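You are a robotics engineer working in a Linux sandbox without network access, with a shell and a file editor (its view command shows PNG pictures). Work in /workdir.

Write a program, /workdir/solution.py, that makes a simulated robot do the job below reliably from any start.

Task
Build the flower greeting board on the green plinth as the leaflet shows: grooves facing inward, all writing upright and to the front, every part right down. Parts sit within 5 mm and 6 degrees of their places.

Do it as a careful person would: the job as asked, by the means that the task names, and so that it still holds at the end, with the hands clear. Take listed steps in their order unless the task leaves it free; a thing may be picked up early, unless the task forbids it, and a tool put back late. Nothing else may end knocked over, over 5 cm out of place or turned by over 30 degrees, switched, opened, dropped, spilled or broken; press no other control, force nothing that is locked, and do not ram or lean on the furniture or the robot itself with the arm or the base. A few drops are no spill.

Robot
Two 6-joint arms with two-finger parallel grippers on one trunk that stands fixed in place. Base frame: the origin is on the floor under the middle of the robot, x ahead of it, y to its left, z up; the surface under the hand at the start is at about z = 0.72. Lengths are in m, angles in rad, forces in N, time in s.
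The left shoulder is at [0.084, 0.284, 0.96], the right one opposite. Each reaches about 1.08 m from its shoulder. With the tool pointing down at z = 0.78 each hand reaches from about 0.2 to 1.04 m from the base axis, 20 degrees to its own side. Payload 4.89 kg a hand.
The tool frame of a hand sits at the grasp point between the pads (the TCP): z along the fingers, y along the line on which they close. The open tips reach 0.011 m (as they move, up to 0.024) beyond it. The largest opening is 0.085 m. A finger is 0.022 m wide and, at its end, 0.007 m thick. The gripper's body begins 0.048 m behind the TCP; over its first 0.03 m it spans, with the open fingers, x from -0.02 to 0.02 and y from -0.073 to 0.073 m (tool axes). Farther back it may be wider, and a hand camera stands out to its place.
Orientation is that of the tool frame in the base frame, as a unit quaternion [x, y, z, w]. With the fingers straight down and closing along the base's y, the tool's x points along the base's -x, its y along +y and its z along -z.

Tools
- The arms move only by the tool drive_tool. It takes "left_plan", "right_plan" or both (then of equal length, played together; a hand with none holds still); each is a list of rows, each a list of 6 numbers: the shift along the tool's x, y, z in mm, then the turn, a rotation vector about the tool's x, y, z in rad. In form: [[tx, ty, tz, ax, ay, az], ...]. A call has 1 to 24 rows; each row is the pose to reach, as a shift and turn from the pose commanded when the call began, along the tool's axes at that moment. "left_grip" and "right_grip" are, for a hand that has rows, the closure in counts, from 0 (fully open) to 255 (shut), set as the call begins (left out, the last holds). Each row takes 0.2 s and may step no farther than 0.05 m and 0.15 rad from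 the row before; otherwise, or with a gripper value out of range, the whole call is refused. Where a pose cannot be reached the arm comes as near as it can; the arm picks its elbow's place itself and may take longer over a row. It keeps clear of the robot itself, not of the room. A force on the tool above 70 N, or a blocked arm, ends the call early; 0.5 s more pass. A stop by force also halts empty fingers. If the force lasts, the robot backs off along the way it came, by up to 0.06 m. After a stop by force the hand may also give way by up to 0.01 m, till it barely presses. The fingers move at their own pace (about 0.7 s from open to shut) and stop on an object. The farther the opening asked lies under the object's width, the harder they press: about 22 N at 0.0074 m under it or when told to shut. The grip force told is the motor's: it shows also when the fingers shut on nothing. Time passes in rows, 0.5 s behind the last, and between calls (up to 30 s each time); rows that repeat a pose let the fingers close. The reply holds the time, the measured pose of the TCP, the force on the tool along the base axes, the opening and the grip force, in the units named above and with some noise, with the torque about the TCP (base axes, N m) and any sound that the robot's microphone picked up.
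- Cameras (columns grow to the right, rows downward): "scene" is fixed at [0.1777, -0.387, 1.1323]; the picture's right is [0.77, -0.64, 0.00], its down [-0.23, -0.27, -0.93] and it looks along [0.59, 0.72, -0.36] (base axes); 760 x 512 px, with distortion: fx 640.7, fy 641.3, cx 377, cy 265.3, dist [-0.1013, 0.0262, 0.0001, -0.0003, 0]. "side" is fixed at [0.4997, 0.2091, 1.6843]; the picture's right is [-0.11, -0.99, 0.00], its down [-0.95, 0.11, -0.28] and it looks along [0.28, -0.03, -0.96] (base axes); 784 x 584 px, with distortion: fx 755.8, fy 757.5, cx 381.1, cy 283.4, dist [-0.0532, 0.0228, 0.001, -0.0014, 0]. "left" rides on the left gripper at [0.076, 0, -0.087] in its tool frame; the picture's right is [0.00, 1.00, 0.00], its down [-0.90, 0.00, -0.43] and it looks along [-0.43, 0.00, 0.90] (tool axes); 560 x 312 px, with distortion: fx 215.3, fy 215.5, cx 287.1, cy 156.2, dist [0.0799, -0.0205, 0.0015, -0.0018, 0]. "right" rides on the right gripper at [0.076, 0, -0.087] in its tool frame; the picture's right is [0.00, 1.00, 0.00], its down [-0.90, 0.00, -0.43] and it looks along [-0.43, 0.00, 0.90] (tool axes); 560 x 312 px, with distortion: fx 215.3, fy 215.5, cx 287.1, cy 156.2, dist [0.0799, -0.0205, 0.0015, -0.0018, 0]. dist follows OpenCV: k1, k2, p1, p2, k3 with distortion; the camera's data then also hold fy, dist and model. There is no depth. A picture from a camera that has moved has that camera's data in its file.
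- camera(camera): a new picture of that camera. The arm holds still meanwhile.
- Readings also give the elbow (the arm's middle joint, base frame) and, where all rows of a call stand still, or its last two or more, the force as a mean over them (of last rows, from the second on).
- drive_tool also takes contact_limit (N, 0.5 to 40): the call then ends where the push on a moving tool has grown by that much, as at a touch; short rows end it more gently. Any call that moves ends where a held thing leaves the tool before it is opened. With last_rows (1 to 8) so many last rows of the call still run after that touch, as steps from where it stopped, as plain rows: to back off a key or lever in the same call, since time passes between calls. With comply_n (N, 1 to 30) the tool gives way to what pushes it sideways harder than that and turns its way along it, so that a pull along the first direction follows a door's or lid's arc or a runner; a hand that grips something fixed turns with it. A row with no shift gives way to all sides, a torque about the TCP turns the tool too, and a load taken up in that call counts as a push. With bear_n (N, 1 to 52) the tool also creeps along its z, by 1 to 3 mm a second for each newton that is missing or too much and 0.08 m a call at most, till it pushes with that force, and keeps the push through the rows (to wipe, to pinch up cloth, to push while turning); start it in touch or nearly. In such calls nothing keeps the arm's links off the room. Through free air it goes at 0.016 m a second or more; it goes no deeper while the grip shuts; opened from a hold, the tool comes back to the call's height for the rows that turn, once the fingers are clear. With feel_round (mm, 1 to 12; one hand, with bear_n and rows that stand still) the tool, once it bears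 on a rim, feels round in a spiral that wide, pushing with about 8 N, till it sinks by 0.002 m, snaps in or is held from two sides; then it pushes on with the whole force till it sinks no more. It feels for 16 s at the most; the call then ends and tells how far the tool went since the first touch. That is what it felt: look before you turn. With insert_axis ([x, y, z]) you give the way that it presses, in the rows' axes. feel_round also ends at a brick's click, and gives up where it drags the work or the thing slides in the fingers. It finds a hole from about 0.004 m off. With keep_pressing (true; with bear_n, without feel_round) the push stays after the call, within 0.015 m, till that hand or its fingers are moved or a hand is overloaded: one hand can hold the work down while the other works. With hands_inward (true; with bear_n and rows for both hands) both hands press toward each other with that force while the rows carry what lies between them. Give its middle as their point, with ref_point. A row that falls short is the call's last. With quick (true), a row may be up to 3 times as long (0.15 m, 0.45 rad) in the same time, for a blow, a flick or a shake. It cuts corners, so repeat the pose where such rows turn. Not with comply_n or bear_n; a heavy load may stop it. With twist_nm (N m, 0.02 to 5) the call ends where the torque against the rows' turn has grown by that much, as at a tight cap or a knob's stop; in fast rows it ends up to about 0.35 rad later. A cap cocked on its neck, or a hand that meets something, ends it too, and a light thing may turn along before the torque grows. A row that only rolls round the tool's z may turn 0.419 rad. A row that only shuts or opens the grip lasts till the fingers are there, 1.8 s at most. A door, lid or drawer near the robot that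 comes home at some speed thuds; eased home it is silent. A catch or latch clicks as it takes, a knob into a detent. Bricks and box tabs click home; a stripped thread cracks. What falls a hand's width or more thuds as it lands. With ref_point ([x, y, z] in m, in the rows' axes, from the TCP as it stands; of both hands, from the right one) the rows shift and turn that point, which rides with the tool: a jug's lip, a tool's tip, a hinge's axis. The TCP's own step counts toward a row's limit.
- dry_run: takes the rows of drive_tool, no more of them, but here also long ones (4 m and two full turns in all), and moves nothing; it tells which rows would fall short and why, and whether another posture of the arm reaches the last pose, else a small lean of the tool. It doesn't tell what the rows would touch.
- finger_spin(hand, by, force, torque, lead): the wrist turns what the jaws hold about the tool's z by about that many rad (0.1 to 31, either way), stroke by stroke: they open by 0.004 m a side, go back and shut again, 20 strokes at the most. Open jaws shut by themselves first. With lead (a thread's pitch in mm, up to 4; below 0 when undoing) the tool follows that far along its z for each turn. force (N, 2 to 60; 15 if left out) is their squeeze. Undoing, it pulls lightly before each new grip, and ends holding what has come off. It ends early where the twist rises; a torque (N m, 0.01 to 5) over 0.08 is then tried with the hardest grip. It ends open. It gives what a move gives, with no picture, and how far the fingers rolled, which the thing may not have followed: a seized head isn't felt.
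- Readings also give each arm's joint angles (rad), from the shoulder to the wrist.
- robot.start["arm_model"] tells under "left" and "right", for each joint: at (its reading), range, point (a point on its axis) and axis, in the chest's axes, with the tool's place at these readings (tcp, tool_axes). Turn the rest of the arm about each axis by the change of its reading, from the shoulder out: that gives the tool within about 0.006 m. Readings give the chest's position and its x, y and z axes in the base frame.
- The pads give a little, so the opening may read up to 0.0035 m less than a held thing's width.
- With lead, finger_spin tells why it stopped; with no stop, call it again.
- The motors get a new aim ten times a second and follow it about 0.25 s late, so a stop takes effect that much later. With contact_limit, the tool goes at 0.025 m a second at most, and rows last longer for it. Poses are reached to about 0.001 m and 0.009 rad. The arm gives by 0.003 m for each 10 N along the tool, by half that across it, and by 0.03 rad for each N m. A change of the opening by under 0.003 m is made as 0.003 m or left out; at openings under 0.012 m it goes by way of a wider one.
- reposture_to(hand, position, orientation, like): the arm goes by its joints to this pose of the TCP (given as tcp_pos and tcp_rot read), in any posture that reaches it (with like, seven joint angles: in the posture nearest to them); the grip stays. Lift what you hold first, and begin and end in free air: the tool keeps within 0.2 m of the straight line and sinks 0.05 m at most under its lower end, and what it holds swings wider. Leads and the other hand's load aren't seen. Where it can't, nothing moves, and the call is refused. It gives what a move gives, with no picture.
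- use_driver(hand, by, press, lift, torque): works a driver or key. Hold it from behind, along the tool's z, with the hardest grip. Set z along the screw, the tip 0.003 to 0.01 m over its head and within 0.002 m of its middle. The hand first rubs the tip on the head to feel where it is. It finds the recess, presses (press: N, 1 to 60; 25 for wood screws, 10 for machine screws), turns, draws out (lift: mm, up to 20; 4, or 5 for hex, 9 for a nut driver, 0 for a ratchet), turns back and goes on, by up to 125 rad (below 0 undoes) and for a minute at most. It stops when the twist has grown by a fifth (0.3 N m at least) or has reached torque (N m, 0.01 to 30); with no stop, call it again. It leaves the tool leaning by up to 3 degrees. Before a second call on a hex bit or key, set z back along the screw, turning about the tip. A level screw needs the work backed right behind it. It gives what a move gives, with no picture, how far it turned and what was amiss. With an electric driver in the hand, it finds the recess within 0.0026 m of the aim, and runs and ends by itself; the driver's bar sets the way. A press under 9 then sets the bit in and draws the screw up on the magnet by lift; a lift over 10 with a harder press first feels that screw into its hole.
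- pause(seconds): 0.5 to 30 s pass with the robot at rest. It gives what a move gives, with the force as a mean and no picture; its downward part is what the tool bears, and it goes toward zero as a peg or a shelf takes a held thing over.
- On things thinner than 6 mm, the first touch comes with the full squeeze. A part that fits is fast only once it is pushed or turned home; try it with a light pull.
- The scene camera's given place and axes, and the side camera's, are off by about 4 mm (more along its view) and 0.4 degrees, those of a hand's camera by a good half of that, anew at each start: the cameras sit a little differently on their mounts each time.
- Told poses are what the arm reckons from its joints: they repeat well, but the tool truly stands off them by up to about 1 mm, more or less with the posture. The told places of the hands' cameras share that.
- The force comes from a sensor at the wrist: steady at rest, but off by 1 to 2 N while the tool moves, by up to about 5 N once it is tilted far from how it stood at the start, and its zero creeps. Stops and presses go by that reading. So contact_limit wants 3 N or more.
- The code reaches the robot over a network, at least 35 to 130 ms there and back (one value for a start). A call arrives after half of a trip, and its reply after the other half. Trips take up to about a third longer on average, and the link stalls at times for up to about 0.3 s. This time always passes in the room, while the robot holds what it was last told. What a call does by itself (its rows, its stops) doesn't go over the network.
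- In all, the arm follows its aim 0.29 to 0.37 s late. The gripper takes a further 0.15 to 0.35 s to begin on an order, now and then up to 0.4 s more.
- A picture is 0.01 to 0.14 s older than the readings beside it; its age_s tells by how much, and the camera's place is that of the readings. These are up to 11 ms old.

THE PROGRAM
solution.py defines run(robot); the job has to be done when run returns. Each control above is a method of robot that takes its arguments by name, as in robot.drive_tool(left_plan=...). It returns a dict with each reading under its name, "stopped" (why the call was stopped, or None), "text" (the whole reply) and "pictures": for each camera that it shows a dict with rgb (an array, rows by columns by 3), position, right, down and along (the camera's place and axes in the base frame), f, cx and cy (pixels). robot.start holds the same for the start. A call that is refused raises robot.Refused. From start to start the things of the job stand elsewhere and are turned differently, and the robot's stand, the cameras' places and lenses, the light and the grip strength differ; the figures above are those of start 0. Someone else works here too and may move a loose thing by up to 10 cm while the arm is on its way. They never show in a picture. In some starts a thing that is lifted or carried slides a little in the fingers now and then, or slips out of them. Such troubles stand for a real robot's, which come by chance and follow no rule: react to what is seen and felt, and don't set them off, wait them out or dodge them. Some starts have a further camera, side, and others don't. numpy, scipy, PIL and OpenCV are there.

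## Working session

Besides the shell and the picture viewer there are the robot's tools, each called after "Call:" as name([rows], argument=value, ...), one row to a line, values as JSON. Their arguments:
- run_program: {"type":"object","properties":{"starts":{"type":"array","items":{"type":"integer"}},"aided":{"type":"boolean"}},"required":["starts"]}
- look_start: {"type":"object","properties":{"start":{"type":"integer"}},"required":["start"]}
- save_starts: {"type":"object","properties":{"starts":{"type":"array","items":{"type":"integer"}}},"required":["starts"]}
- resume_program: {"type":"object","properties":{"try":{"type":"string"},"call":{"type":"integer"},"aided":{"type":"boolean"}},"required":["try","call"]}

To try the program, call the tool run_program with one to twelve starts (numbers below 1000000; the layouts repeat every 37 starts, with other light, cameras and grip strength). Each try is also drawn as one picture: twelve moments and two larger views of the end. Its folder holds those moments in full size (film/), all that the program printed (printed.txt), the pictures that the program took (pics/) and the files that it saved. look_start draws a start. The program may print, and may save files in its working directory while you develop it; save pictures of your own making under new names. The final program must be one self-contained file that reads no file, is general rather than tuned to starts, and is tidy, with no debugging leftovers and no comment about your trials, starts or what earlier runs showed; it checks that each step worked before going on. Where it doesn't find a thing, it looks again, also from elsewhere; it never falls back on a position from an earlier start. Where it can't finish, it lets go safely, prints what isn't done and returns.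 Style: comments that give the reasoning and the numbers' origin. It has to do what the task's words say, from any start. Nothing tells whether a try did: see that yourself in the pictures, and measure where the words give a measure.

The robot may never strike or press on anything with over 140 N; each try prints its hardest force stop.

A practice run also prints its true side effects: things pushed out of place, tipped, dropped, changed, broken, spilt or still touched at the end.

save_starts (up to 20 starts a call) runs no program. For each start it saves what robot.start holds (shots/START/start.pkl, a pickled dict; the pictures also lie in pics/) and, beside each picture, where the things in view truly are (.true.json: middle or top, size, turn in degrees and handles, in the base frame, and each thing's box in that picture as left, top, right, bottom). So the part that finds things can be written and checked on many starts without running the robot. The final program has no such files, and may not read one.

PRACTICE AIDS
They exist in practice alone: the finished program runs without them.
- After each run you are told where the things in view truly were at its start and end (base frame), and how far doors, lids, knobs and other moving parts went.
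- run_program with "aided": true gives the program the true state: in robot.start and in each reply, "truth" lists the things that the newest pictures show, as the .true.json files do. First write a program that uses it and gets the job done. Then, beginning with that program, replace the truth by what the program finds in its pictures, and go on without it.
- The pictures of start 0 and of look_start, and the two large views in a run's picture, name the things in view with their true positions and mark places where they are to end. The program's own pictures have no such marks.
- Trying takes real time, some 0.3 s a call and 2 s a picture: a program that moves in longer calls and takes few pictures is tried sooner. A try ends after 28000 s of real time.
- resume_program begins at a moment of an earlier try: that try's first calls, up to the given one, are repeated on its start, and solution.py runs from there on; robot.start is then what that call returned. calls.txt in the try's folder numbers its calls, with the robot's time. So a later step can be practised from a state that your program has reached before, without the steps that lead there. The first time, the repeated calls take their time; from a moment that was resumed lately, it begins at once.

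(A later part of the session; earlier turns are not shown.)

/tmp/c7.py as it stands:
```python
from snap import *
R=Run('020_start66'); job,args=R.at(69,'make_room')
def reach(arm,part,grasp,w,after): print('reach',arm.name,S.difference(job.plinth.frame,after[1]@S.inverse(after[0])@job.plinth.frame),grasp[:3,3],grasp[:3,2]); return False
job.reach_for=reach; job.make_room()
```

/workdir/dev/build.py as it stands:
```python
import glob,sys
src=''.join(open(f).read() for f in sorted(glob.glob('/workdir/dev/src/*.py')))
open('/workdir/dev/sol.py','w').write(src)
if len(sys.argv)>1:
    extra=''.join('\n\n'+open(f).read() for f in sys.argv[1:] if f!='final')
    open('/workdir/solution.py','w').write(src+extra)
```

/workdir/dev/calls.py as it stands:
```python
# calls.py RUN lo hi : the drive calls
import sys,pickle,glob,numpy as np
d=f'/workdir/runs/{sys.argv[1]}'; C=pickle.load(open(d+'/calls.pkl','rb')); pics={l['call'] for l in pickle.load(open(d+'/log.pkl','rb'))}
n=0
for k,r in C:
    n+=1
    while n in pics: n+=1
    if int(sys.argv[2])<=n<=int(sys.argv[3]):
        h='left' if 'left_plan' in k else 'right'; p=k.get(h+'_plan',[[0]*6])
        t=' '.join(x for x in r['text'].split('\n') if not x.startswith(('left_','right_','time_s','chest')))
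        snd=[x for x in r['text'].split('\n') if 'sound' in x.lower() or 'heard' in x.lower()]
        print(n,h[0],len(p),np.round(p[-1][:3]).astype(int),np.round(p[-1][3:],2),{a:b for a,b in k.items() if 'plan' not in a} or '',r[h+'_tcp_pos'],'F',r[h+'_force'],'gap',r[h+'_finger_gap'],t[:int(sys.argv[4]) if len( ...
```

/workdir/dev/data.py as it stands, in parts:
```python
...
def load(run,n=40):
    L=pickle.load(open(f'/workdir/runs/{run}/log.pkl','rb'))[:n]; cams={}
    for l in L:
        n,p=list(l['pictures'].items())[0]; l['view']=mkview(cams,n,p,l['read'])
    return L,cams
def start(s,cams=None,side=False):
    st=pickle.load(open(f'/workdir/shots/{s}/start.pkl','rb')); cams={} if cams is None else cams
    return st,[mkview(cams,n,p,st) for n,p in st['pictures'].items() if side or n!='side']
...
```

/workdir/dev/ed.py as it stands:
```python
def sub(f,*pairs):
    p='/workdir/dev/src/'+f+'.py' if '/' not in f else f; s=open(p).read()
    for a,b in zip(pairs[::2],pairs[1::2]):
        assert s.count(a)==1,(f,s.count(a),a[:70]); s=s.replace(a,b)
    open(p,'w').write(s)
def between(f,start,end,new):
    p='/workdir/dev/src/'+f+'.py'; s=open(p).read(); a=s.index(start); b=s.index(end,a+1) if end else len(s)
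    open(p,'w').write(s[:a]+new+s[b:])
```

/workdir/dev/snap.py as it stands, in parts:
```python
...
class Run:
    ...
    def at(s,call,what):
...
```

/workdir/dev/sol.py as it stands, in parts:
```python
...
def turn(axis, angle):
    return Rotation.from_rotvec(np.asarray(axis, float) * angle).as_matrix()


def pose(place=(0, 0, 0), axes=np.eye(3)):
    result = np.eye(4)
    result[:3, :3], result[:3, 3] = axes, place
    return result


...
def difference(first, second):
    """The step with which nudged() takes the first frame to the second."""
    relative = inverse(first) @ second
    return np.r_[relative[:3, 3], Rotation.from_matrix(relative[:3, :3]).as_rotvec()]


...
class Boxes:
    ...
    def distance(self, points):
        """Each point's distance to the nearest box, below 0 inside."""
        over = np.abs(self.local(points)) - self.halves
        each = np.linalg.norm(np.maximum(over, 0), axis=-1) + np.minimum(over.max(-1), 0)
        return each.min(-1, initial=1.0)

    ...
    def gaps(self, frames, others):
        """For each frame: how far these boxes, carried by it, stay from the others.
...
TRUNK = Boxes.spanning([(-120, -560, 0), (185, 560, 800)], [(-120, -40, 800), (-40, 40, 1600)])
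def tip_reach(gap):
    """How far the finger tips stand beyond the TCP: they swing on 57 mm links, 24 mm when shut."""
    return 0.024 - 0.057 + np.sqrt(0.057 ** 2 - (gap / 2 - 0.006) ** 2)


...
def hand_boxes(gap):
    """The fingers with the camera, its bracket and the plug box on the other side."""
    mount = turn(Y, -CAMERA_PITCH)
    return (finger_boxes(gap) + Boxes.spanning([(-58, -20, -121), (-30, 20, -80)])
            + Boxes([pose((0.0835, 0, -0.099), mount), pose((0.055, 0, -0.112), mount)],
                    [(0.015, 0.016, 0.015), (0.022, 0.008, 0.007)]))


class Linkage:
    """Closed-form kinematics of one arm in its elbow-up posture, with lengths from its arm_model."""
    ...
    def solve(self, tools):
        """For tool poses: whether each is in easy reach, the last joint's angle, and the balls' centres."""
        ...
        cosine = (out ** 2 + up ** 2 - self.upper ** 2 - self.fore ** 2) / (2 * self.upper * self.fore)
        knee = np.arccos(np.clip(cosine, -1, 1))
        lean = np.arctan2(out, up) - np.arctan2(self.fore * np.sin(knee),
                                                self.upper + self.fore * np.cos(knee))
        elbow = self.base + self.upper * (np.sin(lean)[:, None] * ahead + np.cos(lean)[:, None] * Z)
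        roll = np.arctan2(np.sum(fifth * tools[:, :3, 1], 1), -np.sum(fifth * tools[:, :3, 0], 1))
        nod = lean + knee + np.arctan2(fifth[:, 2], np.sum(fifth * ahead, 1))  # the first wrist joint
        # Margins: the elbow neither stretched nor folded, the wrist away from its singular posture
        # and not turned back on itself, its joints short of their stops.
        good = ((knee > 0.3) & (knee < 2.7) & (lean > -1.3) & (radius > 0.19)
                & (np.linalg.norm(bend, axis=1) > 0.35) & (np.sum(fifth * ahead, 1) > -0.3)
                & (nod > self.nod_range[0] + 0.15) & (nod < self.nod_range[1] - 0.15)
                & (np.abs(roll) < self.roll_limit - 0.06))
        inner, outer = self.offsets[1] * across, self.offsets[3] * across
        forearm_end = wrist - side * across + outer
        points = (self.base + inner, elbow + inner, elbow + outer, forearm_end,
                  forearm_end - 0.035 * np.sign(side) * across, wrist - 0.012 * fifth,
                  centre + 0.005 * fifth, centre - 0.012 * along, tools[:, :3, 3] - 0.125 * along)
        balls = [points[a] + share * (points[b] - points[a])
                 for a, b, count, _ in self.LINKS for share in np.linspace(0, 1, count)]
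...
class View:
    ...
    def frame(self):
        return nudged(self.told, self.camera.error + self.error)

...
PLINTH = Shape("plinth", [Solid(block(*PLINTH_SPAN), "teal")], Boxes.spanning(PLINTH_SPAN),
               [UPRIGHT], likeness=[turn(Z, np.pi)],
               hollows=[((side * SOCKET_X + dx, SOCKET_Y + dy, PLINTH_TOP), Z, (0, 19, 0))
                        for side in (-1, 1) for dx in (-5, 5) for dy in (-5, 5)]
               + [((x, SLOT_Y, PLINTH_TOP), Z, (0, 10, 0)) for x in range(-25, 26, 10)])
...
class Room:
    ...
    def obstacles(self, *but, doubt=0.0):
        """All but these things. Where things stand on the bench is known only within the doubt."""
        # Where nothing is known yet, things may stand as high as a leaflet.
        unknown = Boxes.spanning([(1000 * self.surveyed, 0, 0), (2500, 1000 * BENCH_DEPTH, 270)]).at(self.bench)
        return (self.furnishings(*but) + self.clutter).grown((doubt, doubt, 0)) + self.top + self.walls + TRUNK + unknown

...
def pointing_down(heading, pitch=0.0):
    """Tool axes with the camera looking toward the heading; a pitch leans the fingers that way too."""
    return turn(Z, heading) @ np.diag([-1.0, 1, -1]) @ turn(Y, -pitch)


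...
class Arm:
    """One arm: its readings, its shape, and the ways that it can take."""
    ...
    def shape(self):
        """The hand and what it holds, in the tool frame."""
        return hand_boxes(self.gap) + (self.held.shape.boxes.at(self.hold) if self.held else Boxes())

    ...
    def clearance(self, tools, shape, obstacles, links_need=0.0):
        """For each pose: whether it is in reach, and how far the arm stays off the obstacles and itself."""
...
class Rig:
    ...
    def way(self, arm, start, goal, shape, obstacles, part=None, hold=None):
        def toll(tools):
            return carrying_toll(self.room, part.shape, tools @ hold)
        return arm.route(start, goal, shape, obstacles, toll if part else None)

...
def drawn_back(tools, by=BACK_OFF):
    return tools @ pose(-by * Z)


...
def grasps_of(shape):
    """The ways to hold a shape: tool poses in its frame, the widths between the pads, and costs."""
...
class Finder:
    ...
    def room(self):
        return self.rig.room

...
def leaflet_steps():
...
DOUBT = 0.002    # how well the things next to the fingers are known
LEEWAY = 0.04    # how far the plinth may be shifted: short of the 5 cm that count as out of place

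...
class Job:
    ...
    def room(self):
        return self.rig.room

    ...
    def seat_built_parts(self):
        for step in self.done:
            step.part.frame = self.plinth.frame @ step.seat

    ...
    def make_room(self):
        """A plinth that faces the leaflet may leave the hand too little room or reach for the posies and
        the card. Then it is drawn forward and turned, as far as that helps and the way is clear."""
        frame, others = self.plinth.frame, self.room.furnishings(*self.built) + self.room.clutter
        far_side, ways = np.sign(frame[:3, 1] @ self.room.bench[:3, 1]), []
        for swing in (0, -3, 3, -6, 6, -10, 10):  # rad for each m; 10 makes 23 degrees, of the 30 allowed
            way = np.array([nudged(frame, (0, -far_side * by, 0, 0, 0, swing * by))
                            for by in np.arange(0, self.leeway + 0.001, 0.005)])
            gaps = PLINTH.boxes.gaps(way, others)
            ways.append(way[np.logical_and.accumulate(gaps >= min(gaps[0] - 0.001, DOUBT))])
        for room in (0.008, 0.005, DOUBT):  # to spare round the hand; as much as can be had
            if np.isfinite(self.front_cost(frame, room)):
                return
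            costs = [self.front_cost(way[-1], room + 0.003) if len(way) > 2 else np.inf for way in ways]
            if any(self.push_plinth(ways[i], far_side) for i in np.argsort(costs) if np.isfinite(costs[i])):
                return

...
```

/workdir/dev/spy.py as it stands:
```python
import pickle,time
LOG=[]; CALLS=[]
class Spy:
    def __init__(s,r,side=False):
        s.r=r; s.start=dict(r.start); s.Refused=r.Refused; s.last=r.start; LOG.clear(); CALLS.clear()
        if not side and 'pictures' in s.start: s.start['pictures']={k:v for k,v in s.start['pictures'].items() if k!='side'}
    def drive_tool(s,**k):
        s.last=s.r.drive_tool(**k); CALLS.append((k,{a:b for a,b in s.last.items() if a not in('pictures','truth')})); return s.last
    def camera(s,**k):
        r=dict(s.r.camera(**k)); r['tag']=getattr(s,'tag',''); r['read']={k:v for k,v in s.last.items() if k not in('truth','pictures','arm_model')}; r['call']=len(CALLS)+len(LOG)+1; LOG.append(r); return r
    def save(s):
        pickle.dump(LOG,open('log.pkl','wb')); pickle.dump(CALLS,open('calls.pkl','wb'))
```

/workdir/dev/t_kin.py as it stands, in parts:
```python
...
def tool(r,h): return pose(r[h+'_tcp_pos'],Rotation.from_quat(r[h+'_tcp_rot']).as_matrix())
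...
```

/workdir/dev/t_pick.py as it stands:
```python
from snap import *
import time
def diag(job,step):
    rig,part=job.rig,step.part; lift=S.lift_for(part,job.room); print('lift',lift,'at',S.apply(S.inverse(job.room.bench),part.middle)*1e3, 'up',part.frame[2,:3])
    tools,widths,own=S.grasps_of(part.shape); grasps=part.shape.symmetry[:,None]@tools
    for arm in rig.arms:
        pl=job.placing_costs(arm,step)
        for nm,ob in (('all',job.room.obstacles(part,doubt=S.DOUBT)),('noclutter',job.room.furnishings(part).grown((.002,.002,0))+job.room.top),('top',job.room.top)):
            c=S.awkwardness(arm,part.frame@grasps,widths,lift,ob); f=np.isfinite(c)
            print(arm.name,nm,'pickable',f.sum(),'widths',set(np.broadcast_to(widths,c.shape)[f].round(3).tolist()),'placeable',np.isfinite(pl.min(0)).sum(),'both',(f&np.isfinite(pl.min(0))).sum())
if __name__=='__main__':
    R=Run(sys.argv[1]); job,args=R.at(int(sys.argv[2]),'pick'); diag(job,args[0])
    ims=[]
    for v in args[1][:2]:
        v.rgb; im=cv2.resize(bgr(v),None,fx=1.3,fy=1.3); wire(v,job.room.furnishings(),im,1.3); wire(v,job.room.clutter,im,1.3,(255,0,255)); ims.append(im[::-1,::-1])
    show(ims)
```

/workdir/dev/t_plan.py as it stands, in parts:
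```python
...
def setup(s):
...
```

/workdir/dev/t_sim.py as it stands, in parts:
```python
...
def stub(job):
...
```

```bash
cd /workdir/dev; python verdict.py 021; cat >> /tmp/c7.py <<'E'
pp=job.push_plinth
def p(way,far):
    print('try',S.difference(way[0],way[-1])); 
    before=job.plinth.frame; change=S.difference(before,way[-1]); contact = S.PLINTH.size * (0, 0.5 * far, 0.5) + change[5] / change[1] * 0.075 ** 2 * S.X
    grasps = np.array([S.pose(contact, S.turn(S.X, -far * lean) @ S.pointing_down(side * S.QUARTER)) @ S.pose(-0.011 * side * far * S.X - S.tip_reach(.085) * S.Z) for lean in (0, 0.15, 0.3, 0.45) for side in (1, -1)])
    arm=job.rig.arms[0]; T=before@S.pose(.003*far*S.Y)@grasps
    for P in (T,S.drawn_back(T)): g,gaps=arm.clearance(P,S.hand_boxes(.085),job.room.obstacles(),.01); print(g*1,(gaps*1e3).round())
    print([ (arm.clearance(way@g,S.hand_boxes(.085),job.room.obstacles(*job.built))[1].min()*1e3).round() for g in grasps])
    return False
job.push_plinth=p; job.make_room()
E
PYTHONPATH=.:$PYTHONPATH python /tmp/c7.py | head -12; grep -B1 -A3 "fell short" ../runs/021_start121/debug.txt | cut -c1-150
```

```text
021_start115 OK  359  719s END cpu 195 rss 557
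021_start118 OK  361  731s END cpu 208 rss 613
021_start121 OK  381  790s END cpu 222 rss 594
     296  ! drive the right arm did not get through: it fell short
021_start66 OK  493 1087s END cpu 368 rss 641
      99  pushed [0.0 40.0 0.0 0.0 -0.0 -400.0] got [4.9 43.9 0.0 0.6 -0.4 -339.0]
     307  ! drive the crown slipped out of the left hand
     462  ! drive the name card slipped out of the left hand
try [-0.    0.04  0.   -0.   -0.   -0.4 ]
[1 1 1 1 1 1 0 0] [  0.   3. -21.   3. -27.  -4. -28. -19.]
[1 1 1 1 1 1 0 0] [ 25.  27.  -3.  28. -15.   7. -24. -16.]
[np.float64(-2.0), np.float64(-2.0), np.float64(-18.0), np.float64(-5.0), np.float64(-27.0), np.float64(-10.0), np.float64(-28.0), np.float64(-16.0)]
try [-0.    0.04  0.   -0.   -0.   -0.4 ]
[1 1 1 1 1 1 0 0] [  0.   3. -21.   3. -27.  -4. -28. -19.]
[1 1 1 1 1 1 0 0] [ 25.  27.  -3.  28. -15.   7. -24. -16.]
[np.float64(-2.0), np.float64(-2.0), np.float64(-18.0), np.float64(-5.0), np.float64(-27.0), np.float64(-10.0), np.float64(-28.0), np.float64(-16.0)]
try [-0.    0.04  0.   -0.   -0.   -0.4 ]
[1 1 1 1 1 1 0 0] [  0.   3. -21.   3. -27.  -4. -28. -19.]
[1 1 1 1 1 1 0 0] [ 25.  27.  -3.  28. -15.   7. -24. -16.]
[np.float64(-2.0), np.float64(-2.0), np.float64(-18.0), np.float64(-5.0), np.float64(-27.0), np.float64(-10.0), np.float64(-28.0), np.float64(-16.0)]
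 291  596s  gauge 0.59 ri19/24 sc10/10 si6/8 le4/5 e0/0 slid [0 1 -1 2 -6 4] err[0.0 -0.3 -0.1] yaw 33.0 tilt 0.4/0 | pl 0.84 e34/35
 296  609s  ! drive the right arm did not get through: it fell short
 297  610s   felt 5 short [0.1 0.1 -58.9] F [0.3, 0.3, 0.4]
 297  610s STEP left posy
 305  642s  recognise posy True 0.75 ri32/36 ri30/36 ri33/38 e0/0 err[0.6 -1.0 0.2] yaw 32.5 tilt 0.4/0
```

```bash
cd /workdir/dev; python calls.py 021_start121 292 299 420 | cut -c1-620
```

```text
292 r 3 [ 0 -1 -1] [-0.    0.   -0.01]  [0.9217, -0.1204, 0.8154] F [0.1, 0.0, 0.5] gap 0.0356 right joints allow a turn about the tool's z of: [5.236, -0.698] 
293 r 16 [-25   0  10] [-0.  0.  0.] {'contact_limit': 6} [0.9216, -0.1198, 0.7881] F [-0.7, -0.6, 1.3] gap 0.0356 right joints allow a turn about the tool's z of: [5.236, -0.698] 
294 r 6 [-12   0   5] [0. 0. 0.] {'contact_limit': 10} [0.9215, -0.1197, 0.7773] F [-0.5, -0.4, 4.5] gap 0.0356 right joints allow a turn about the tool's z of: [5.236, -0.698] 
295 r 6 [0 0 0] [0. 0. 0.] {'right_grip': 106} [0.9214, -0.1199, 0.7755] F [-0.2, 0.1, 1.0] gap 0.05 right joints allow a turn about the tool's z of: [5.236, -0.698] 
296 r 7 [  0   0 -50] [ 0. -0. -0.]  [0.916, -0.114, 0.7783] F [0.2, -0.1, 0.9] gap 0.05 right hand out of reach, approached as far as the arm can: row 2 (row 2: the arm would meet the robot's body; short by 0.011 m and 0.0 rad) right joints allow a turn about the tool's z of: [5.236, -0.698] 
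297 r 15 [ 56   0 -23] [ 0. -0. -0.] {'contact_limit': 5} [0.9161, -0.1139, 0.7794] F [0.3, 0.3, 0.4] gap 0.05 right hand out of reach, approached as far as the arm can: row 1 (row 1: the arm would meet the robot's body; short by 0.004 m and 0.0 rad) right joints allow a turn about the tool's z of: [5.236, -0.698] 
298 l 12 [ 282  246 -137] [0.11 0.36 0.59]  [0.5054, 0.1153, 1.0408] F [0.4, -1.4, 0.2] gap 0.0852 left joints allow a turn about the tool's z of: [2.793, -3.316] 
299 r 19 [ 93  26 -88] [-0.56 -0.92  0.68]  [0.8664, -0.0974, 0.8983] F [0.6, -0.2, -0.3] gap 0.05 right joints allow a turn about the tool's z of: [4.189, -1.745] 
```

```bash
cd /workdir/dev; cat > /tmp/c8.py <<'E'
from snap import *
import glob
for d in sorted(glob.glob('/workdir/runs/0[12]*/calls.pkl')):
    try: C=pickle.load(open(d,'rb'))
    except Exception: continue
    hits=[(i,k,r) for i,(k,r) in enumerate(C) if "robot's body" in r['text']]
    if not hits: continue
    st=pickle.load(open('/workdir/shots/0/start.pkl','rb'))
    for i,k,r in hits[:2]:
        arms=[S.Arm(n,{**st,**r}) for n in S.HANDS]; a=arms['right_plan' in k]; b=arms['left_plan' in k]
        ba,bb=(x.linkage.solve(x.tool[None])[2][0] for x in (a,b)); Rr=S.Linkage.RADII
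        dd=np.linalg.norm(ba[:,None]-bb,axis=-1)-Rr[:,None]-Rr; ij=np.unravel_index(dd.argmin(),dd.shape)
        hb=S.hand_boxes(b.gap).at(b.tool).distance(ba)-Rr; ha=S.hand_boxes(a.gap).at(a.tool).distance(bb)-Rr
        print(d.split('/')[-2],i,a.name,'links %.0f'%(dd.min()*1e3),tuple(map(int,ij)),'otherhand-mylinks %.0f'%(hb.min()*1e3),hb.argmin(),'myhand-otherlinks %.0f'%(ha.min()*1e3),ha.argmin(),'hands %.0f'%(1e3*S.hand_boxes(a.gap).gaps(a.tool[None],S.hand_boxes(b.gap).at(b.tool))[0]),'trunk %.0f'%(1e3*(S.TRUNK.distance(ba[7:])-Rr[7:]).min()))
E
PYTHONPATH=.:$PYTHONPATH python /tmp/c8.py; python - <<'E'
import json,glob
print(glob.glob('/workdir/runs/021_start121/film/*')[:3])
E
```

```text
021_start121 155 right links 154 (7, 7) otherhand-mylinks 136 13 myhand-otherlinks 201 31 hands 30 trunk 227
021_start121 156 right links 153 (7, 7) otherhand-mylinks 135 13 myhand-otherlinks 201 31 hands 30 trunk 227
['/workdir/runs/021_start121/film/02_122s.png', '/workdir/runs/021_start121/film/08_597s.png', '/workdir/runs/021_start121/film/10_768s.png']
```

```bash
cd /workdir/dev; cat > /tmp/c9.py <<'E'
from snap import *
C=pickle.load(open('/workdir/runs/021_start121/calls.pkl','rb')); st=pickle.load(open('/workdir/shots/0/start.pkl','rb'))
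k,r=C[155]
for n in S.HANDS:
    a=S.Arm(n,{**st,**r}); print(n,r[n+'_tcp_pos'],a.tool[:3,2],a.tool[:3,0],r[n+'_joint angles'],r[n+'_elbow'],a.linkage.solve(a.tool[None])[2][0][[7,8,17,24]])
E
PYTHONPATH=.:$PYTHONPATH python /tmp/c9.py; python -c "
import cv2; im=cv2.imread('/workdir/runs/021_start121/film/08_597s.png'); print(im.shape); cv2.imwrite('/workdir/v.png',cv2.resize(im,None,fx=800/im.shape[1],fy=800/im.shape[1]))"
```

```text
left [0.8181, -0.1311, 1.0166] [ 0.37 -0.   -0.93] [-0.93 -0.   -0.37] [0.532, 1.068, 0.0, 0.386, 1.78, 1.756, 0.504] [0.3767, 0.225, 1.164] [[ 0.31  0.11  1.16]
 [ 0.38  0.22  1.16]
 [ 0.73  0.06  1.21]
 [ 0.73 -0.13  1.24]]
right [0.916, -0.114, 0.7783] [ 0.62 -0.68 -0.38] [ 0.26 -0.28  0.93] [0.431, 1.445, 0.0, 0.668, 2.756, 2.649, -2.279] [0.4399, -0.238, 1.0132] [[ 0.39 -0.12  1.01]
 [ 0.44 -0.24  1.01]
 [ 0.76 -0.13  0.81]
 [ 0.77  0.05  0.87]]
(400, 640, 3)
```

View /workdir/v.png

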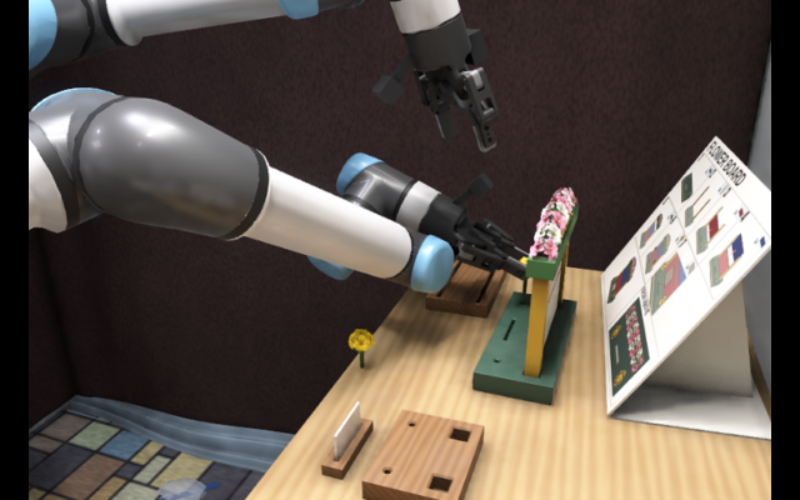

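```bash
cd /workdir/dev; python - <<'E'
from ed import *
sub('20_arm_shape','''                & (nod > self.nod_range[0]''','''                & (np.sum(along * across, 1) * np.sign(side) > -0.8)
                & (nod > self.nod_range[0]''','''        # and not turned back on itself, its joints short of their stops.''','''        # and not turned back on itself, the hand not folded against the forearm, the joints short of their stops.''')
sub('90_job','LEEWAY = 0.04    # how far the plinth may be shifted: short of the 5 cm that count as out of place','LEEWAY = 0.035   # how far the plinth may be shifted: well short of the 5 cm that count as out of place',
'10 makes 23 degrees','10 makes 20 degrees')
E
python build.py; python - <<'E'
import pickle,sol as S
st=pickle.load(open('/workdir/shots/0/start.pkl','rb'))
print([S.Arm(n,st).linkage.offsets.round(3) for n in S.HANDS])
E
(python t_sim.py plain 10 $(seq 0 2 8) $(seq 12 2 36) > /tmp/a.txt 2>&1 &  python t_sim.py plain $(seq 1 2 35) > /tmp/b.txt 2>&1; wait); cat /tmp/a.txt /tmp/b.txt | sort -n
```

```text
[array([ 0.   , -0.138, -0.138, -0.007, -0.007, -0.134, -0.134]), array([0.   , 0.138, 0.138, 0.007, 0.007, 0.134, 0.134])]
Still running in the background as job /tmp/bash_jobs.1000/5bc381320219 (pid 9118).
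```

```bash
cd /workdir/dev; ls /tmp/bash_jobs.1000/5bc381320219/; pgrep -fa t_sim | cut -c1-60; cat /tmp/a.txt /tmp/b.txt | sort -n
```

```text
pid
rc
stderr
stdout
waiter
0 l0/18 l0/18 l7/5 l0/5 l0/32 l22/34 r22/34 r22/64
1 l0/18 l7/18 l7/5 l7/5 l0/32 r22/34 r22/34 r22/64
2 l0/18 l0/18 l7/5 l7/5 l0/32 l22/34 r22/34 r22/64
3 l0/18 l0/18 l7/5 l7/5 l0/32 r22/34 r22/34 r22/64
4 l0/18 l7/18 l7/5 l0/5 l0/32 l22/34 l22/34 l26/64
5 l0/18 r15/18 l7/5 l7/5 l0/32 r22/34 r22/34 r22/64
6 l0/18 l0/18 l22/5 l7/5 l0/32 l22/34 l22/34 l26/64
7 l0/18 l0/18 l7/5 l7/5 l0/32 r30/34 r22/34 r22/64
8 l0/18 l0/18 l7/5 l7/5 l0/32 r22/34  FAIL {{'no hand can take the posy where it is'}}(48s) r22/64
9 r7/18 r0/18 r22/5 r14/5 r0/32 l37/34 l22/34 r22/64
10 r14/18 r0/18 r22/5 r14/5 r0/32 r30/34 r22/34 r22/64
11 l0/18 l7/18 l7/5 l7/5 l0/32 r22/34 r22/34 r22/64
12 l0/18 l0/18 l7/5 l0/5 l0/32 r30/34 l22/34 r22/64
13 l7/18 r0/18 l7/5 l7/5 l0/32 l22/34 r22/34 r22/64
14 l0/18 r0/18 l7/5 l7/5 l0/32 r29/34 r22/34 r22/64
15 l7/18 l0/18 l7/5 l0/5 l0/32 l37/34 l22/34 l26/64
16 l0/18 l0/18 l7/5 l7/5 l0/32 l22/34 r22/34 r22/64
17 l7/18 l0/18 l7/5 l7/5 l0/32 r22/34 l30/34 r22/64
18 l0/18 l7/18 l7/5 l0/5 l0/32 l22/34 l22/34 r22/64
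19 l0/18 r0/18 l7/5 l7/5 l0/32 r22/34 l22/34 r22/64
20 l0/18 l7/18 l7/5 l7/5 l0/32 r30/34 l22/34 r22/64
21 l0/18 l0/18 l7/5 l0/5 l0/32 r22/34 l22/34 r22/64
22 l7/18 l7/18 l7/5 l0/5 l0/32 l22/34 r22/34 l26/64
23 r7/18 r0/18 r7/5 r0/5 r0/32 r30/34 r22/34 r7/64>l91/3>r47/64
24 l0/18 l0/18 l7/5 l0/5 l0/32 r22/34 r22/34 r22/64
25 l0/18 r7/18 l7/5 l7/5 l0/32 l22/34 r22/34 r22/64
26 l0/18 l0/18 l7/5 l7/5 l0/32 l22/34 l22/34 r22/64
27 l0/18 l0/18 l7/5 l7/5 l0/32 r22/34 l22/34 r22/64
28 l7/18 l0/18 l7/5 l7/5 l0/32 r22/34 r22/34 r22/64
29 l7/18(39s) l0/18 l7/5 l7/5 l0/32 l29/34 l22/34 l22/64 PUSHED[ 35. -20.]
30 l0/18 l0/18 l7/5 l7/5 l0/32 l22/34 l22/34 r22/64
31 l7/18 l0/18 l7/5 l7/5 l0/32 r22/34 l22/34 r22/64
32 r0/18 r0/18 r7/5 r0/5 r0/32 r22/34>blind r22/34 r18/64>l92/3>r35/64>blind
33 l0/18 l0/18 l7/5 l0/5 l0/32 r37/34 l22/34 r22/64
34 l0/18 r0/18 l7/5 l7/5 l0/32 r30/34 r22/34 r22/64
35 r0/18(25s) r0/18 r7/5 r0/5 r0/32 r30/34 r44/34 r7/64>l91/3>r72/64 PUSHED[35. -6.]
36 l0/18 l7/18 l7/5 l7/5 l0/32 l22/34 l22/34 r22/64
```

```bash
cd /workdir/dev; cat > /tmp/c10.py <<'E'
from t_sim import *
from t_pick import diag
job=setup(8); stub(job); B=job.room.bench
for t in job.room.things: print(t.shape.name,(S.difference(B,t.frame)[[0,1,5]]*[1e3,1e3,57.3]).round(),t.frame[:2,3],end='; ')
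print()
for st in job.steps[:6]: job.done.append(st)
job.seat_built_parts(); diag(job,job.steps[6]); step=job.steps[6]; part=step.part
tools,widths,own=S.grasps_of(part.shape); G=(part.frame@part.shape.symmetry[:,None]@tools); W=np.broadcast_to(widths,G.shape[:2])
for arm in job.rig.arms:
    T=G[(W>.03)&(G[...,2,2]<.05)]; m=np.ones(len(T))
    for gap,back,up in ((.034,0,0),(.048,0,0),(.048,.05,0),(.034,0,.025),(.048,.025,0)):
        g,gaps=arm.clearance(S.pose(up*S.Z)@S.drawn_back(T,back),S.hand_boxes(gap),job.room.obstacles(part),.01); m=np.minimum(m,np.where(g,gaps,-1))
    for i in np.argsort(-m)[:3]: print(arm.name,'%.1f'%(1e3*m[i]),T[i,:3,2],T[i,:3,0])
E
PYTHONPATH=.:$PYTHONPATH python /tmp/c10.py; grep -A5 "STEP .* posy" ../runs/016_start8/debug.txt | grep -E "closed|found" | cut -c1-140
```

```text
leaflet [250. 325.   0.] [0.88 0.24]; leaflet [950. 335.   0.] [ 0.89 -0.46]; plinth [377. 260.   3.] [0.81 0.11]; post [555. 185. -90.] [ 0.73 -0.07]; post [635. 185. -90.] [ 0.73 -0.14]; red panel [135.  68.   0.] [0.62 0.35]; blue panel [135. 132.   0.] [0.68 0.35]; crown [393.  50.   8.] [0.6 0.1]; posy [459. 138. 135.] [0.69 0.03]; posy [737.  74.  83.] [ 0.62 -0.25]; name card [595.  70.   0.] [ 0.62 -0.1 ]; 
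lift 0.025 at [737.  74.  28.] up [0. 0. 1.]
left all pickable 0 widths set() placeable 68 both 0
left noclutter pickable 968 widths {0.034} placeable 68 both 488
left top pickable 1008 widths {0.034} placeable 68 both 520
right all pickable 0 widths set() placeable 64 both 0
right noclutter pickable 1602 widths {0.034} placeable 64 both 898
right top pickable 1638 widths {0.034} placeable 64 both 924
left -3.8 [ 0.57 -0.73 -0.38] [-0.24  0.3  -0.92]
left -3.8 [ 0.57 -0.73 -0.38] [-0.24  0.3  -0.92]
left -4.5 [ 0.53 -0.68 -0.5 ] [-0.31  0.39 -0.87]
right -5.2 [ 0.49 -0.63 -0.61] [ 0.37 -0.48  0.79]
right -5.2 [ 0.49 -0.63 -0.61] [-0.37  0.48 -0.79]
right -5.2 [ 0.49 -0.63 -0.61] [ 0.37 -0.48  0.79]
 298  581s  found posy True 3 err[-0.7 -0.9 -0.1] yaw -119.6 tilt 0.4/0
 306  598s  closed left gap 34.7 tcp [1 -3 50] z [-0.15 0.35 -0.92] look 43/47 le43/48 sc36/41 le42/45 si4/4 e0/0 err[-0.6 -0.8 -0.6] yaw -1
 331  641s  found posy True 3 err[-0.4 -1.0 -0.7] yaw 1.2 tilt 0.6/0
 340  660s  closed right gap 35.4 tcp [-3 -1 50] z [0.35 0.15 -0.92] look /48 ri43/47 sc41/48 ri39/45 si11/13 e0/0 err[-0.5 -0.2 -1.2] yaw 1
```

```bash
cd /workdir/runs; for f in 01[1-9]*/debug.txt 02*/debug.txt; do case $f in 017*|018*) continue;; esac; grep -B3 -A6 "slipped out" $f | grep -E "closed|slipped|found|gauge" | awk -v f=${f%%/*} '/closed|gauge/{last=$1" "$2" "$3} /slipped/{printf "%s [%s] -> %s %s %s %s %s | ", f,last,$1,$2,$6,$7,$4; s=1} /found/&&s{print $(NF-3),$(NF-2),$(NF-1),$NF; s=0} END{if(s)print ""}'; done | cut -c1-170; cat ../dev/x_inject.py
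```

```text
012_start35 [206 466s closed] -> 208 470s crown slipped drive | yaw 179.8 tilt 0.7/0
013_start2 [71 178s closed] -> 73 183s post slipped drive | yaw 0.3 tilt 0.1/0
013_start29 [287 551s closed] -> 289 554s crown slipped drive | yaw 0.3 tilt 89.2/90
013_start35 [104 280s closed] -> 107 290s post slipped drive | yaw -0.1 tilt 0.0/0
016_start29 [255 509s closed] -> 257 512s crown slipped drive | yaw 179.8 tilt 88.6/90
019_start42 [149 321s closed] -> 151 327s red panel drive | yaw -0.1 tilt 90.1/90
019_start66 [707 1597s closed] -> 710 1609s name card drive | yaw -0.0 tilt 73.8/74
019_start72 [] -> 535 1159s name card drive | yaw 0.2 tilt 90.0/90
021_start66 [305 696s closed] -> 307 701s crown slipped drive | yaw -0.3 tilt 1.3/0
021_start66 [460 999s gauge] -> 462 1004s name card drive | yaw -0.9 tilt 1.8/0
# practice only: lets chosen parts fall at a random moment of their carry
_rng=np.random.default_rng(); _dt=Spy.drive_tool; _DROPPED=set()
def _inj(s,**k):
    job=JOB[0]
    for arm in job.rig.arms if job else ():
        key=arm.name+'_plan'; st=[x for x in job.steps if x.part is arm.held]
        if key in k and st and st[0].name in INJECT and st[0].name not in _DROPPED and 'contact_limit' not in k and np.abs(np.array(k[key])[:,:3]).max()>60:
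            _DROPPED.add(st[0].name); n=int(_rng.integers(1,max(2,len(k[key])-3))); rows=k[key][:n]; w=arm.gap
            s.r.drive_tool(**{key:rows+[rows[-1]]})
            s.r.drive_tool(**{key:[[0]*6]*5,arm.name+'_grip':int(255*max(0,1-(w+.012)/.085))})
            r=dict(_dt(s,**{key:[[0]*6]*6,arm.name+'_grip':int(min(255,255*(1-(w-.01)/.085)))})); r['stopped']='left the tool'
            D('  INJECTED drop',st[0].name,_r(r[arm.name+'_tcp_pos'],1000,0)); return r
    return _dt(s,**k)
Spy.drive_tool=_inj
```

```bash
cd /workdir/dev; cat > x_list.py <<'E'
INJECT=[s.name for s in leaflet_steps() if np.random.default_rng().random()<0.5]
E
sed -i 's/n=int(_rng.integers(1,max(2,len(k\[key\])-3)))/n=int(_rng.integers(1,max(2,len(k[key])-3))) if _rng.random()<.5 else 2/' x_inject.py; python build.py spy.py x_debug.py x_list.py x_inject.py
```

```text
(no output)
```

Call:
run_program(starts=[122,123,124,125], aided=true)

```text
start 122: the program ran to its end; ended at 954 s after 472 calls; force stops 0; side effects: none; picture: runs/022_start122/film.png
truly, at the start (base frame, m): green plinth middle [0.817, 0.123, 0.734], turned -84.0 degrees; red lettered panel middle [0.668, 0.355, 0.759], turned -90.0 degrees; blue lettered panel middle [0.732, 0.355, 0.759], turned -90.0 degrees; gold grooved post middle [0.785, -0.065, 0.812], turned -180.0 degrees; yellow posy middle [0.951, -0.039, 0.748], turned 169.0 degrees; gold grooved post middle [0.785, -0.145, 0.812], turned -180.0 degrees; yellow posy middle [0.898, -0.152, 0.748], turned 132.0 degrees; pink flower crown middle [0.675, 0.099, 0.751], turned -77.0 degrees; white name card middle [0.67, -0.105, 0.745], turned -90.0 degrees; narrow pink petal cup middle [0.745, -0.242, 0.749], turned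 -90.0 degrees; sleeve with two leaves middle [0.745, -0.325, 0.747], turned -90.0 degrees; stem with a brass nut middle [0.827, -0.242, 0.772], turned -90.0 degrees; pale green calyx middle [0.745, -0.412, 0.738], turned -90.0 degrees; wide red petal cup middle [0.827, -0.33, 0.747], turned -90.0 degrees; cream light bud middle [0.827, -0.41, 0.752], turned -90.0 degrees; white battery with a red end middle [0.67, -0.495, 0.733], turned -90.0 degrees
truly, at the end (base frame, m): green plinth middle [0.817, 0.123, 0.734], turned -84.0 degrees; red lettered panel middle [0.836, 0.125, 0.781], turned -84.0 degrees; blue lettered panel middle [0.836, 0.126, 0.847], turned -84.0 degrees; gold grooved post middle [0.827, 0.225, 0.812], turned -85.0 degrees; yellow posy middle [0.798, 0.033, 0.756], turned -106.0 degrees; gold grooved post middle [0.846, 0.026, 0.812], turned 96.0 degrees; yellow posy middle [0.78, 0.208, 0.756], turned 127.0 degrees; pink flower crown middle [0.836, 0.126, 0.914], turned -84.0 degrees; white name card middle [0.787, 0.12, 0.758], turned -84.0 degrees; narrow pink petal cup middle [0.745, -0.242, 0.749], turned -90.0 degrees; sleeve with two leaves middle [0.745, -0.325, 0.747], turned -90.0 degrees; stem with a brass nut middle [0.827, -0.242, 0.772], turned -90.0 degrees; pale green calyx middle [0.745, -0.412, 0.738], turned -90.0 degrees; wide red petal cup middle [0.827, -0.33, 0.747], turned -90.0 degrees; white battery with a red end middle [0.67, -0.495, 0.733], turned -90.0 degrees; cream light bud middle [0.827, -0.41, 0.752], turned -90.0 degrees
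the post slipped out of the right hand; trying again
the red panel slipped out of the left hand; trying again
the crown slipped out of the left hand; trying again
the posy slipped out of the right hand; trying again
The board is built.

start 123: the program ran to its end; ended at 428 s after 163 calls; force stops 0; side effects: none; picture: runs/022_start123/film.png
truly, at the start (base frame, m): green plinth middle [0.762, 0.21, 0.734], turned -87.0 degrees; red lettered panel middle [0.618, 0.405, 0.759], turned -90.0 degrees; blue lettered panel middle [0.682, 0.405, 0.759], turned -90.0 degrees; gold grooved post middle [0.735, -0.015, 0.812], turned -180.0 degrees; yellow posy middle [0.899, -0.017, 0.748], turned 59.0 degrees; gold grooved post middle [0.735, -0.095, 0.812], turned -180.0 degrees; yellow posy middle [0.637, -0.142, 0.748], turned 93.0 degrees; pink flower crown middle [0.635, 0.155, 0.751], turned -99.0 degrees; white name card middle [0.62, -0.055, 0.745], turned -90.0 degrees; narrow pink petal cup middle [0.695, -0.192, 0.749], turned -90.0 degrees; sleeve with two leaves middle [0.695, -0.275, 0.747], turned -90.0 degrees; stem with a brass nut middle [0.777, -0.192, 0.772], turned -90.0 degrees; flower board leaflet middle [0.939, 0.306, 0.853], turned -89.0 degrees; wide red petal cup middle [0.777, -0.28, 0.747], turned -90.0 degrees; pale green calyx middle [0.695, -0.362, 0.738], turned -90.0 degrees; cream light bud middle [0.777, -0.36, 0.752], turned -90.0 degrees
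truly, at the end (base frame, m): green plinth middle [0.762, 0.21, 0.734], turned -87.0 degrees; red lettered panel middle [0.618, 0.405, 0.759], turned -90.0 degrees; blue lettered panel middle [0.682, 0.405, 0.759], turned -90.0 degrees; gold grooved post middle [0.735, -0.015, 0.812], turned -180.0 degrees; yellow posy middle [0.899, -0.017, 0.748], turned 59.0 degrees; gold grooved post middle [0.687, 0.196, 0.729], turned -97.0 degrees; yellow posy middle [0.637, -0.142, 0.748], turned 93.0 degrees; pink flower crown middle [0.587, 0.113, 0.751], turned -100.0 degrees; white name card middle [0.62, -0.055, 0.745], turned -90.0 degrees; narrow pink petal cup middle [0.695, -0.192, 0.749], turned -90.0 degrees; sleeve with two leaves middle [0.695, -0.275, 0.747], turned -90.0 degrees; pale green calyx middle [0.695, -0.362, 0.738], turned -90.0 degrees; stem with a brass nut middle [0.777, -0.192, 0.772], turned -90.0 degrees; wide red petal cup middle [0.777, -0.28, 0.747], turned -90.0 degrees; cream light bud middle [0.777, -0.36, 0.752], turned -90.0 degrees; white battery with a red end middle [0.62, -0.445, 0.733], turned -90.0 degrees
the post slipped out of the left hand; trying again
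no hand can take the post where it is; trying again
no hand can take the post where it is; trying again
no hand can take the post where it is; trying again
no hand can take the post where it is; trying again
no hand can take the post where it is; trying again
no hand can take the post where it is; trying again
no hand can take the post where it is; trying again
Stopped: no hand can take the post where it is.
Not done: left post, right post, red panel, blue panel, crown, left posy, right posy, name card.

start 124: the program ran to its end; ended at 1253 s after 582 calls; force stops 0; side effects: none; picture: runs/022_start124/film.png
truly, at the start (base frame, m): green plinth middle [0.786, 0.159, 0.734], turned -106.0 degrees; red lettered panel middle [0.618, 0.355, 0.759], turned -90.0 degrees; blue lettered panel middle [0.682, 0.355, 0.759], turned -90.0 degrees; gold grooved post middle [0.735, -0.065, 0.812], turned -180.0 degrees; yellow posy middle [0.6, -0.234, 0.748], turned 105.0 degrees; gold grooved post middle [0.735, -0.145, 0.812], turned -180.0 degrees; yellow posy middle [0.927, -0.036, 0.748], turned 139.0 degrees; pink flower crown middle [0.59, 0.112, 0.751], turned -92.0 degrees; white name card middle [0.62, -0.105, 0.745], turned -90.0 degrees; narrow pink petal cup middle [0.695, -0.242, 0.749], turned -90.0 degrees; sleeve with two leaves middle [0.695, -0.325, 0.747], turned -90.0 degrees; stem with a brass nut middle [0.777, -0.242, 0.772], turned -90.0 degrees; wide red petal cup middle [0.777, -0.33, 0.747], turned -90.0 degrees; pale green calyx middle [0.695, -0.412, 0.738], turned -90.0 degrees; cream light bud middle [0.777, -0.41, 0.752], turned -90.0 degrees; white battery with a red end middle [0.62, -0.495, 0.733],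 turned -90.0 degrees
truly, at the end (base frame, m): green plinth middle [0.786, 0.159, 0.734], turned -106.0 degrees; red lettered panel middle [0.806, 0.154, 0.781], turned -106.0 degrees; blue lettered panel middle [0.805, 0.154, 0.847], turned -106.0 degrees; gold grooved post middle [0.833, 0.25, 0.812], turned -106.0 degrees; yellow posy middle [0.784, 0.251, 0.756], turned -159.0 degrees; gold grooved post middle [0.778, 0.057, 0.812], turned 74.0 degrees; yellow posy middle [0.735, 0.083, 0.756], turned 58.0 degrees; pink flower crown middle [0.805, 0.154, 0.914], turned -106.0 degrees; white name card middle [0.757, 0.168, 0.758], turned -107.0 degrees; narrow pink petal cup middle [0.695, -0.242, 0.749], turned -90.0 degrees; sleeve with two leaves middle [0.695, -0.325, 0.747], turned -90.0 degrees; stem with a brass nut middle [0.777, -0.242, 0.772], turned -90.0 degrees
the post slipped out of the left hand; trying again
the post slipped out of the left hand; trying again
the blue panel slipped out of the left hand; trying again
the crown slipped out of the left hand; trying again
the posy slipped out of the left hand; trying again
the posy slipped out of the right hand; trying again
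The board is built.

start 125: the program ran to its end; ended at 1087 s after 539 calls; force stops 0; side effects: none; picture: runs/022_start125/film.png
truly, at the start (base frame, m): green plinth middle [0.77, 0.164, 0.734], turned -99.0 degrees; red lettered panel middle [0.618, 0.355, 0.759], turned -90.0 degrees; blue lettered panel middle [0.682, 0.355, 0.759], turned -90.0 degrees; gold grooved post middle [0.735, -0.065, 0.812], turned -180.0 degrees; yellow posy middle [0.803, -0.083, 0.748], turned 57.0 degrees; gold grooved post middle [0.735, -0.145, 0.812], turned -180.0 degrees; yellow posy middle [0.809, -0.171, 0.748], turned -100.0 degrees; pink flower crown middle [0.629, 0.116, 0.751], turned -90.0 degrees; white name card middle [0.62, -0.105, 0.745], turned -90.0 degrees; narrow pink petal cup middle [0.695, -0.242, 0.749], turned -90.0 degrees; sleeve with two leaves middle [0.695, -0.325, 0.747], turned -90.0 degrees; stem with a brass nut middle [0.777, -0.242, 0.772], turned -90.0 degrees; wide red petal cup middle [0.777, -0.33, 0.747], turned -90.0 degrees; pale green calyx middle [0.695, -0.412, 0.738], turned -90.0 degrees; cream light bud middle [0.777, -0.41, 0.752], turned -90.0 degrees; white battery with a red end middle [0.62, -0.495, 0.733], turned -90.0 degrees
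truly, at the end (base frame, m): green plinth middle [0.77, 0.164, 0.734], turned -99.0 degrees; red lettered panel middle [0.789, 0.162, 0.781], turned -99.0 degrees; blue lettered panel middle [0.79, 0.162, 0.847], turned -99.0 degrees; gold grooved post middle [0.806, 0.26, 0.812], turned -100.0 degrees; yellow posy middle [0.728, 0.082, 0.756], turned 44.0 degrees; gold grooved post middle [0.773, 0.062, 0.812], turned 81.0 degrees; yellow posy middle [0.756, 0.255, 0.756], turned -33.0 degrees; pink flower crown middle [0.79, 0.161, 0.914], turned 80.0 degrees; white name card middle [0.739, 0.169, 0.758], turned -99.0 degrees; narrow pink petal cup middle [0.695, -0.242, 0.749], turned -90.0 degrees
the post slipped out of the left hand; trying again
the post slipped out of the left hand; trying again
the blue panel slipped out of the left hand; trying again
the crown slipped out of the left hand; trying again
The board is built.
```

```bash
cd /workdir/dev; python verdict.py 022 | grep -v "slipped\|INJ\|no hand can"; grep "found" ../runs/022_start12[245]/debug.txt | grep -v "/0$" | cut -c17-120; python t_pick.py 022_start123 160
```

```text
022_start122 OK  464  954s END cpu 204 rss 641
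     399  handed right -> left
022_start123 ['post [110. -96. -83.] y-10 t90', 'post [123. -59.   0.] y87 t0', 'red lett [-202. -154.  -22.] y-3 t0', 'blue lett [-199.  -90.  -88.] y-3 t0', 'crown [  88. -200. -163.] y-13 t0', 'posy [322. 153.  -8.] y0 t0', 'posy [146. 153.  -8.] y0 t0', 'card [ 257. -126.  -13.] y-3 t0']  161  428s END cpu 139 rss 404
022_start124 OK  570 1253s END cpu 241 rss 756
     369  handed left -> right
     441  handed right -> left
022_start125 OK  531 1087s END cpu 208 rss 672
     392  handed left -> right
t122/debug.txt: 171  400s  found red panel True 3 err[0.3 -1.4 -0.2] yaw -0.1 tilt 5.0/5
t122/debug.txt: 377  796s  found posy True 3 err[0.9 -0.4 -0.6] yaw -143.5 tilt 132.8/131
t124/debug.txt: 270  608s  found blue panel True 3 err[0.4 -0.8 0.3] yaw -0.1 tilt 5.0/5
t124/debug.txt: 345  759s  found crown True 3 err[-0.9 0.8 0.3] yaw -179.9 tilt 89.3/90
t124/debug.txt: 419  936s  found posy True 3 err[-0.0 0.5 0.1] yaw 26.2 tilt 128.7/131
t125/debug.txt: 294  632s  found blue panel True 3 err[0.8 -0.4 -1.0] yaw -0.2 tilt 3.2/3
t125/debug.txt: 368  774s  found crown True 3 err[1.6 0.4 0.7] yaw -0.3 tilt 89.7/90
lift 0.045000000000000005 at [344.51 136.49  10.58] up [-0.  1.  0.]
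left all pickable 0 widths set() placeable 252 both 0
left noclutter pickable 0 widths set() placeable 252 both 0
left top pickable 238 widths {0.018} placeable 252 both 17
right all pickable 0 widths set() placeable 73 both 0
right noclutter pickable 0 widths set() placeable 73 both 0
right top pickable 152 widths {0.018} placeable 73 both 26
```

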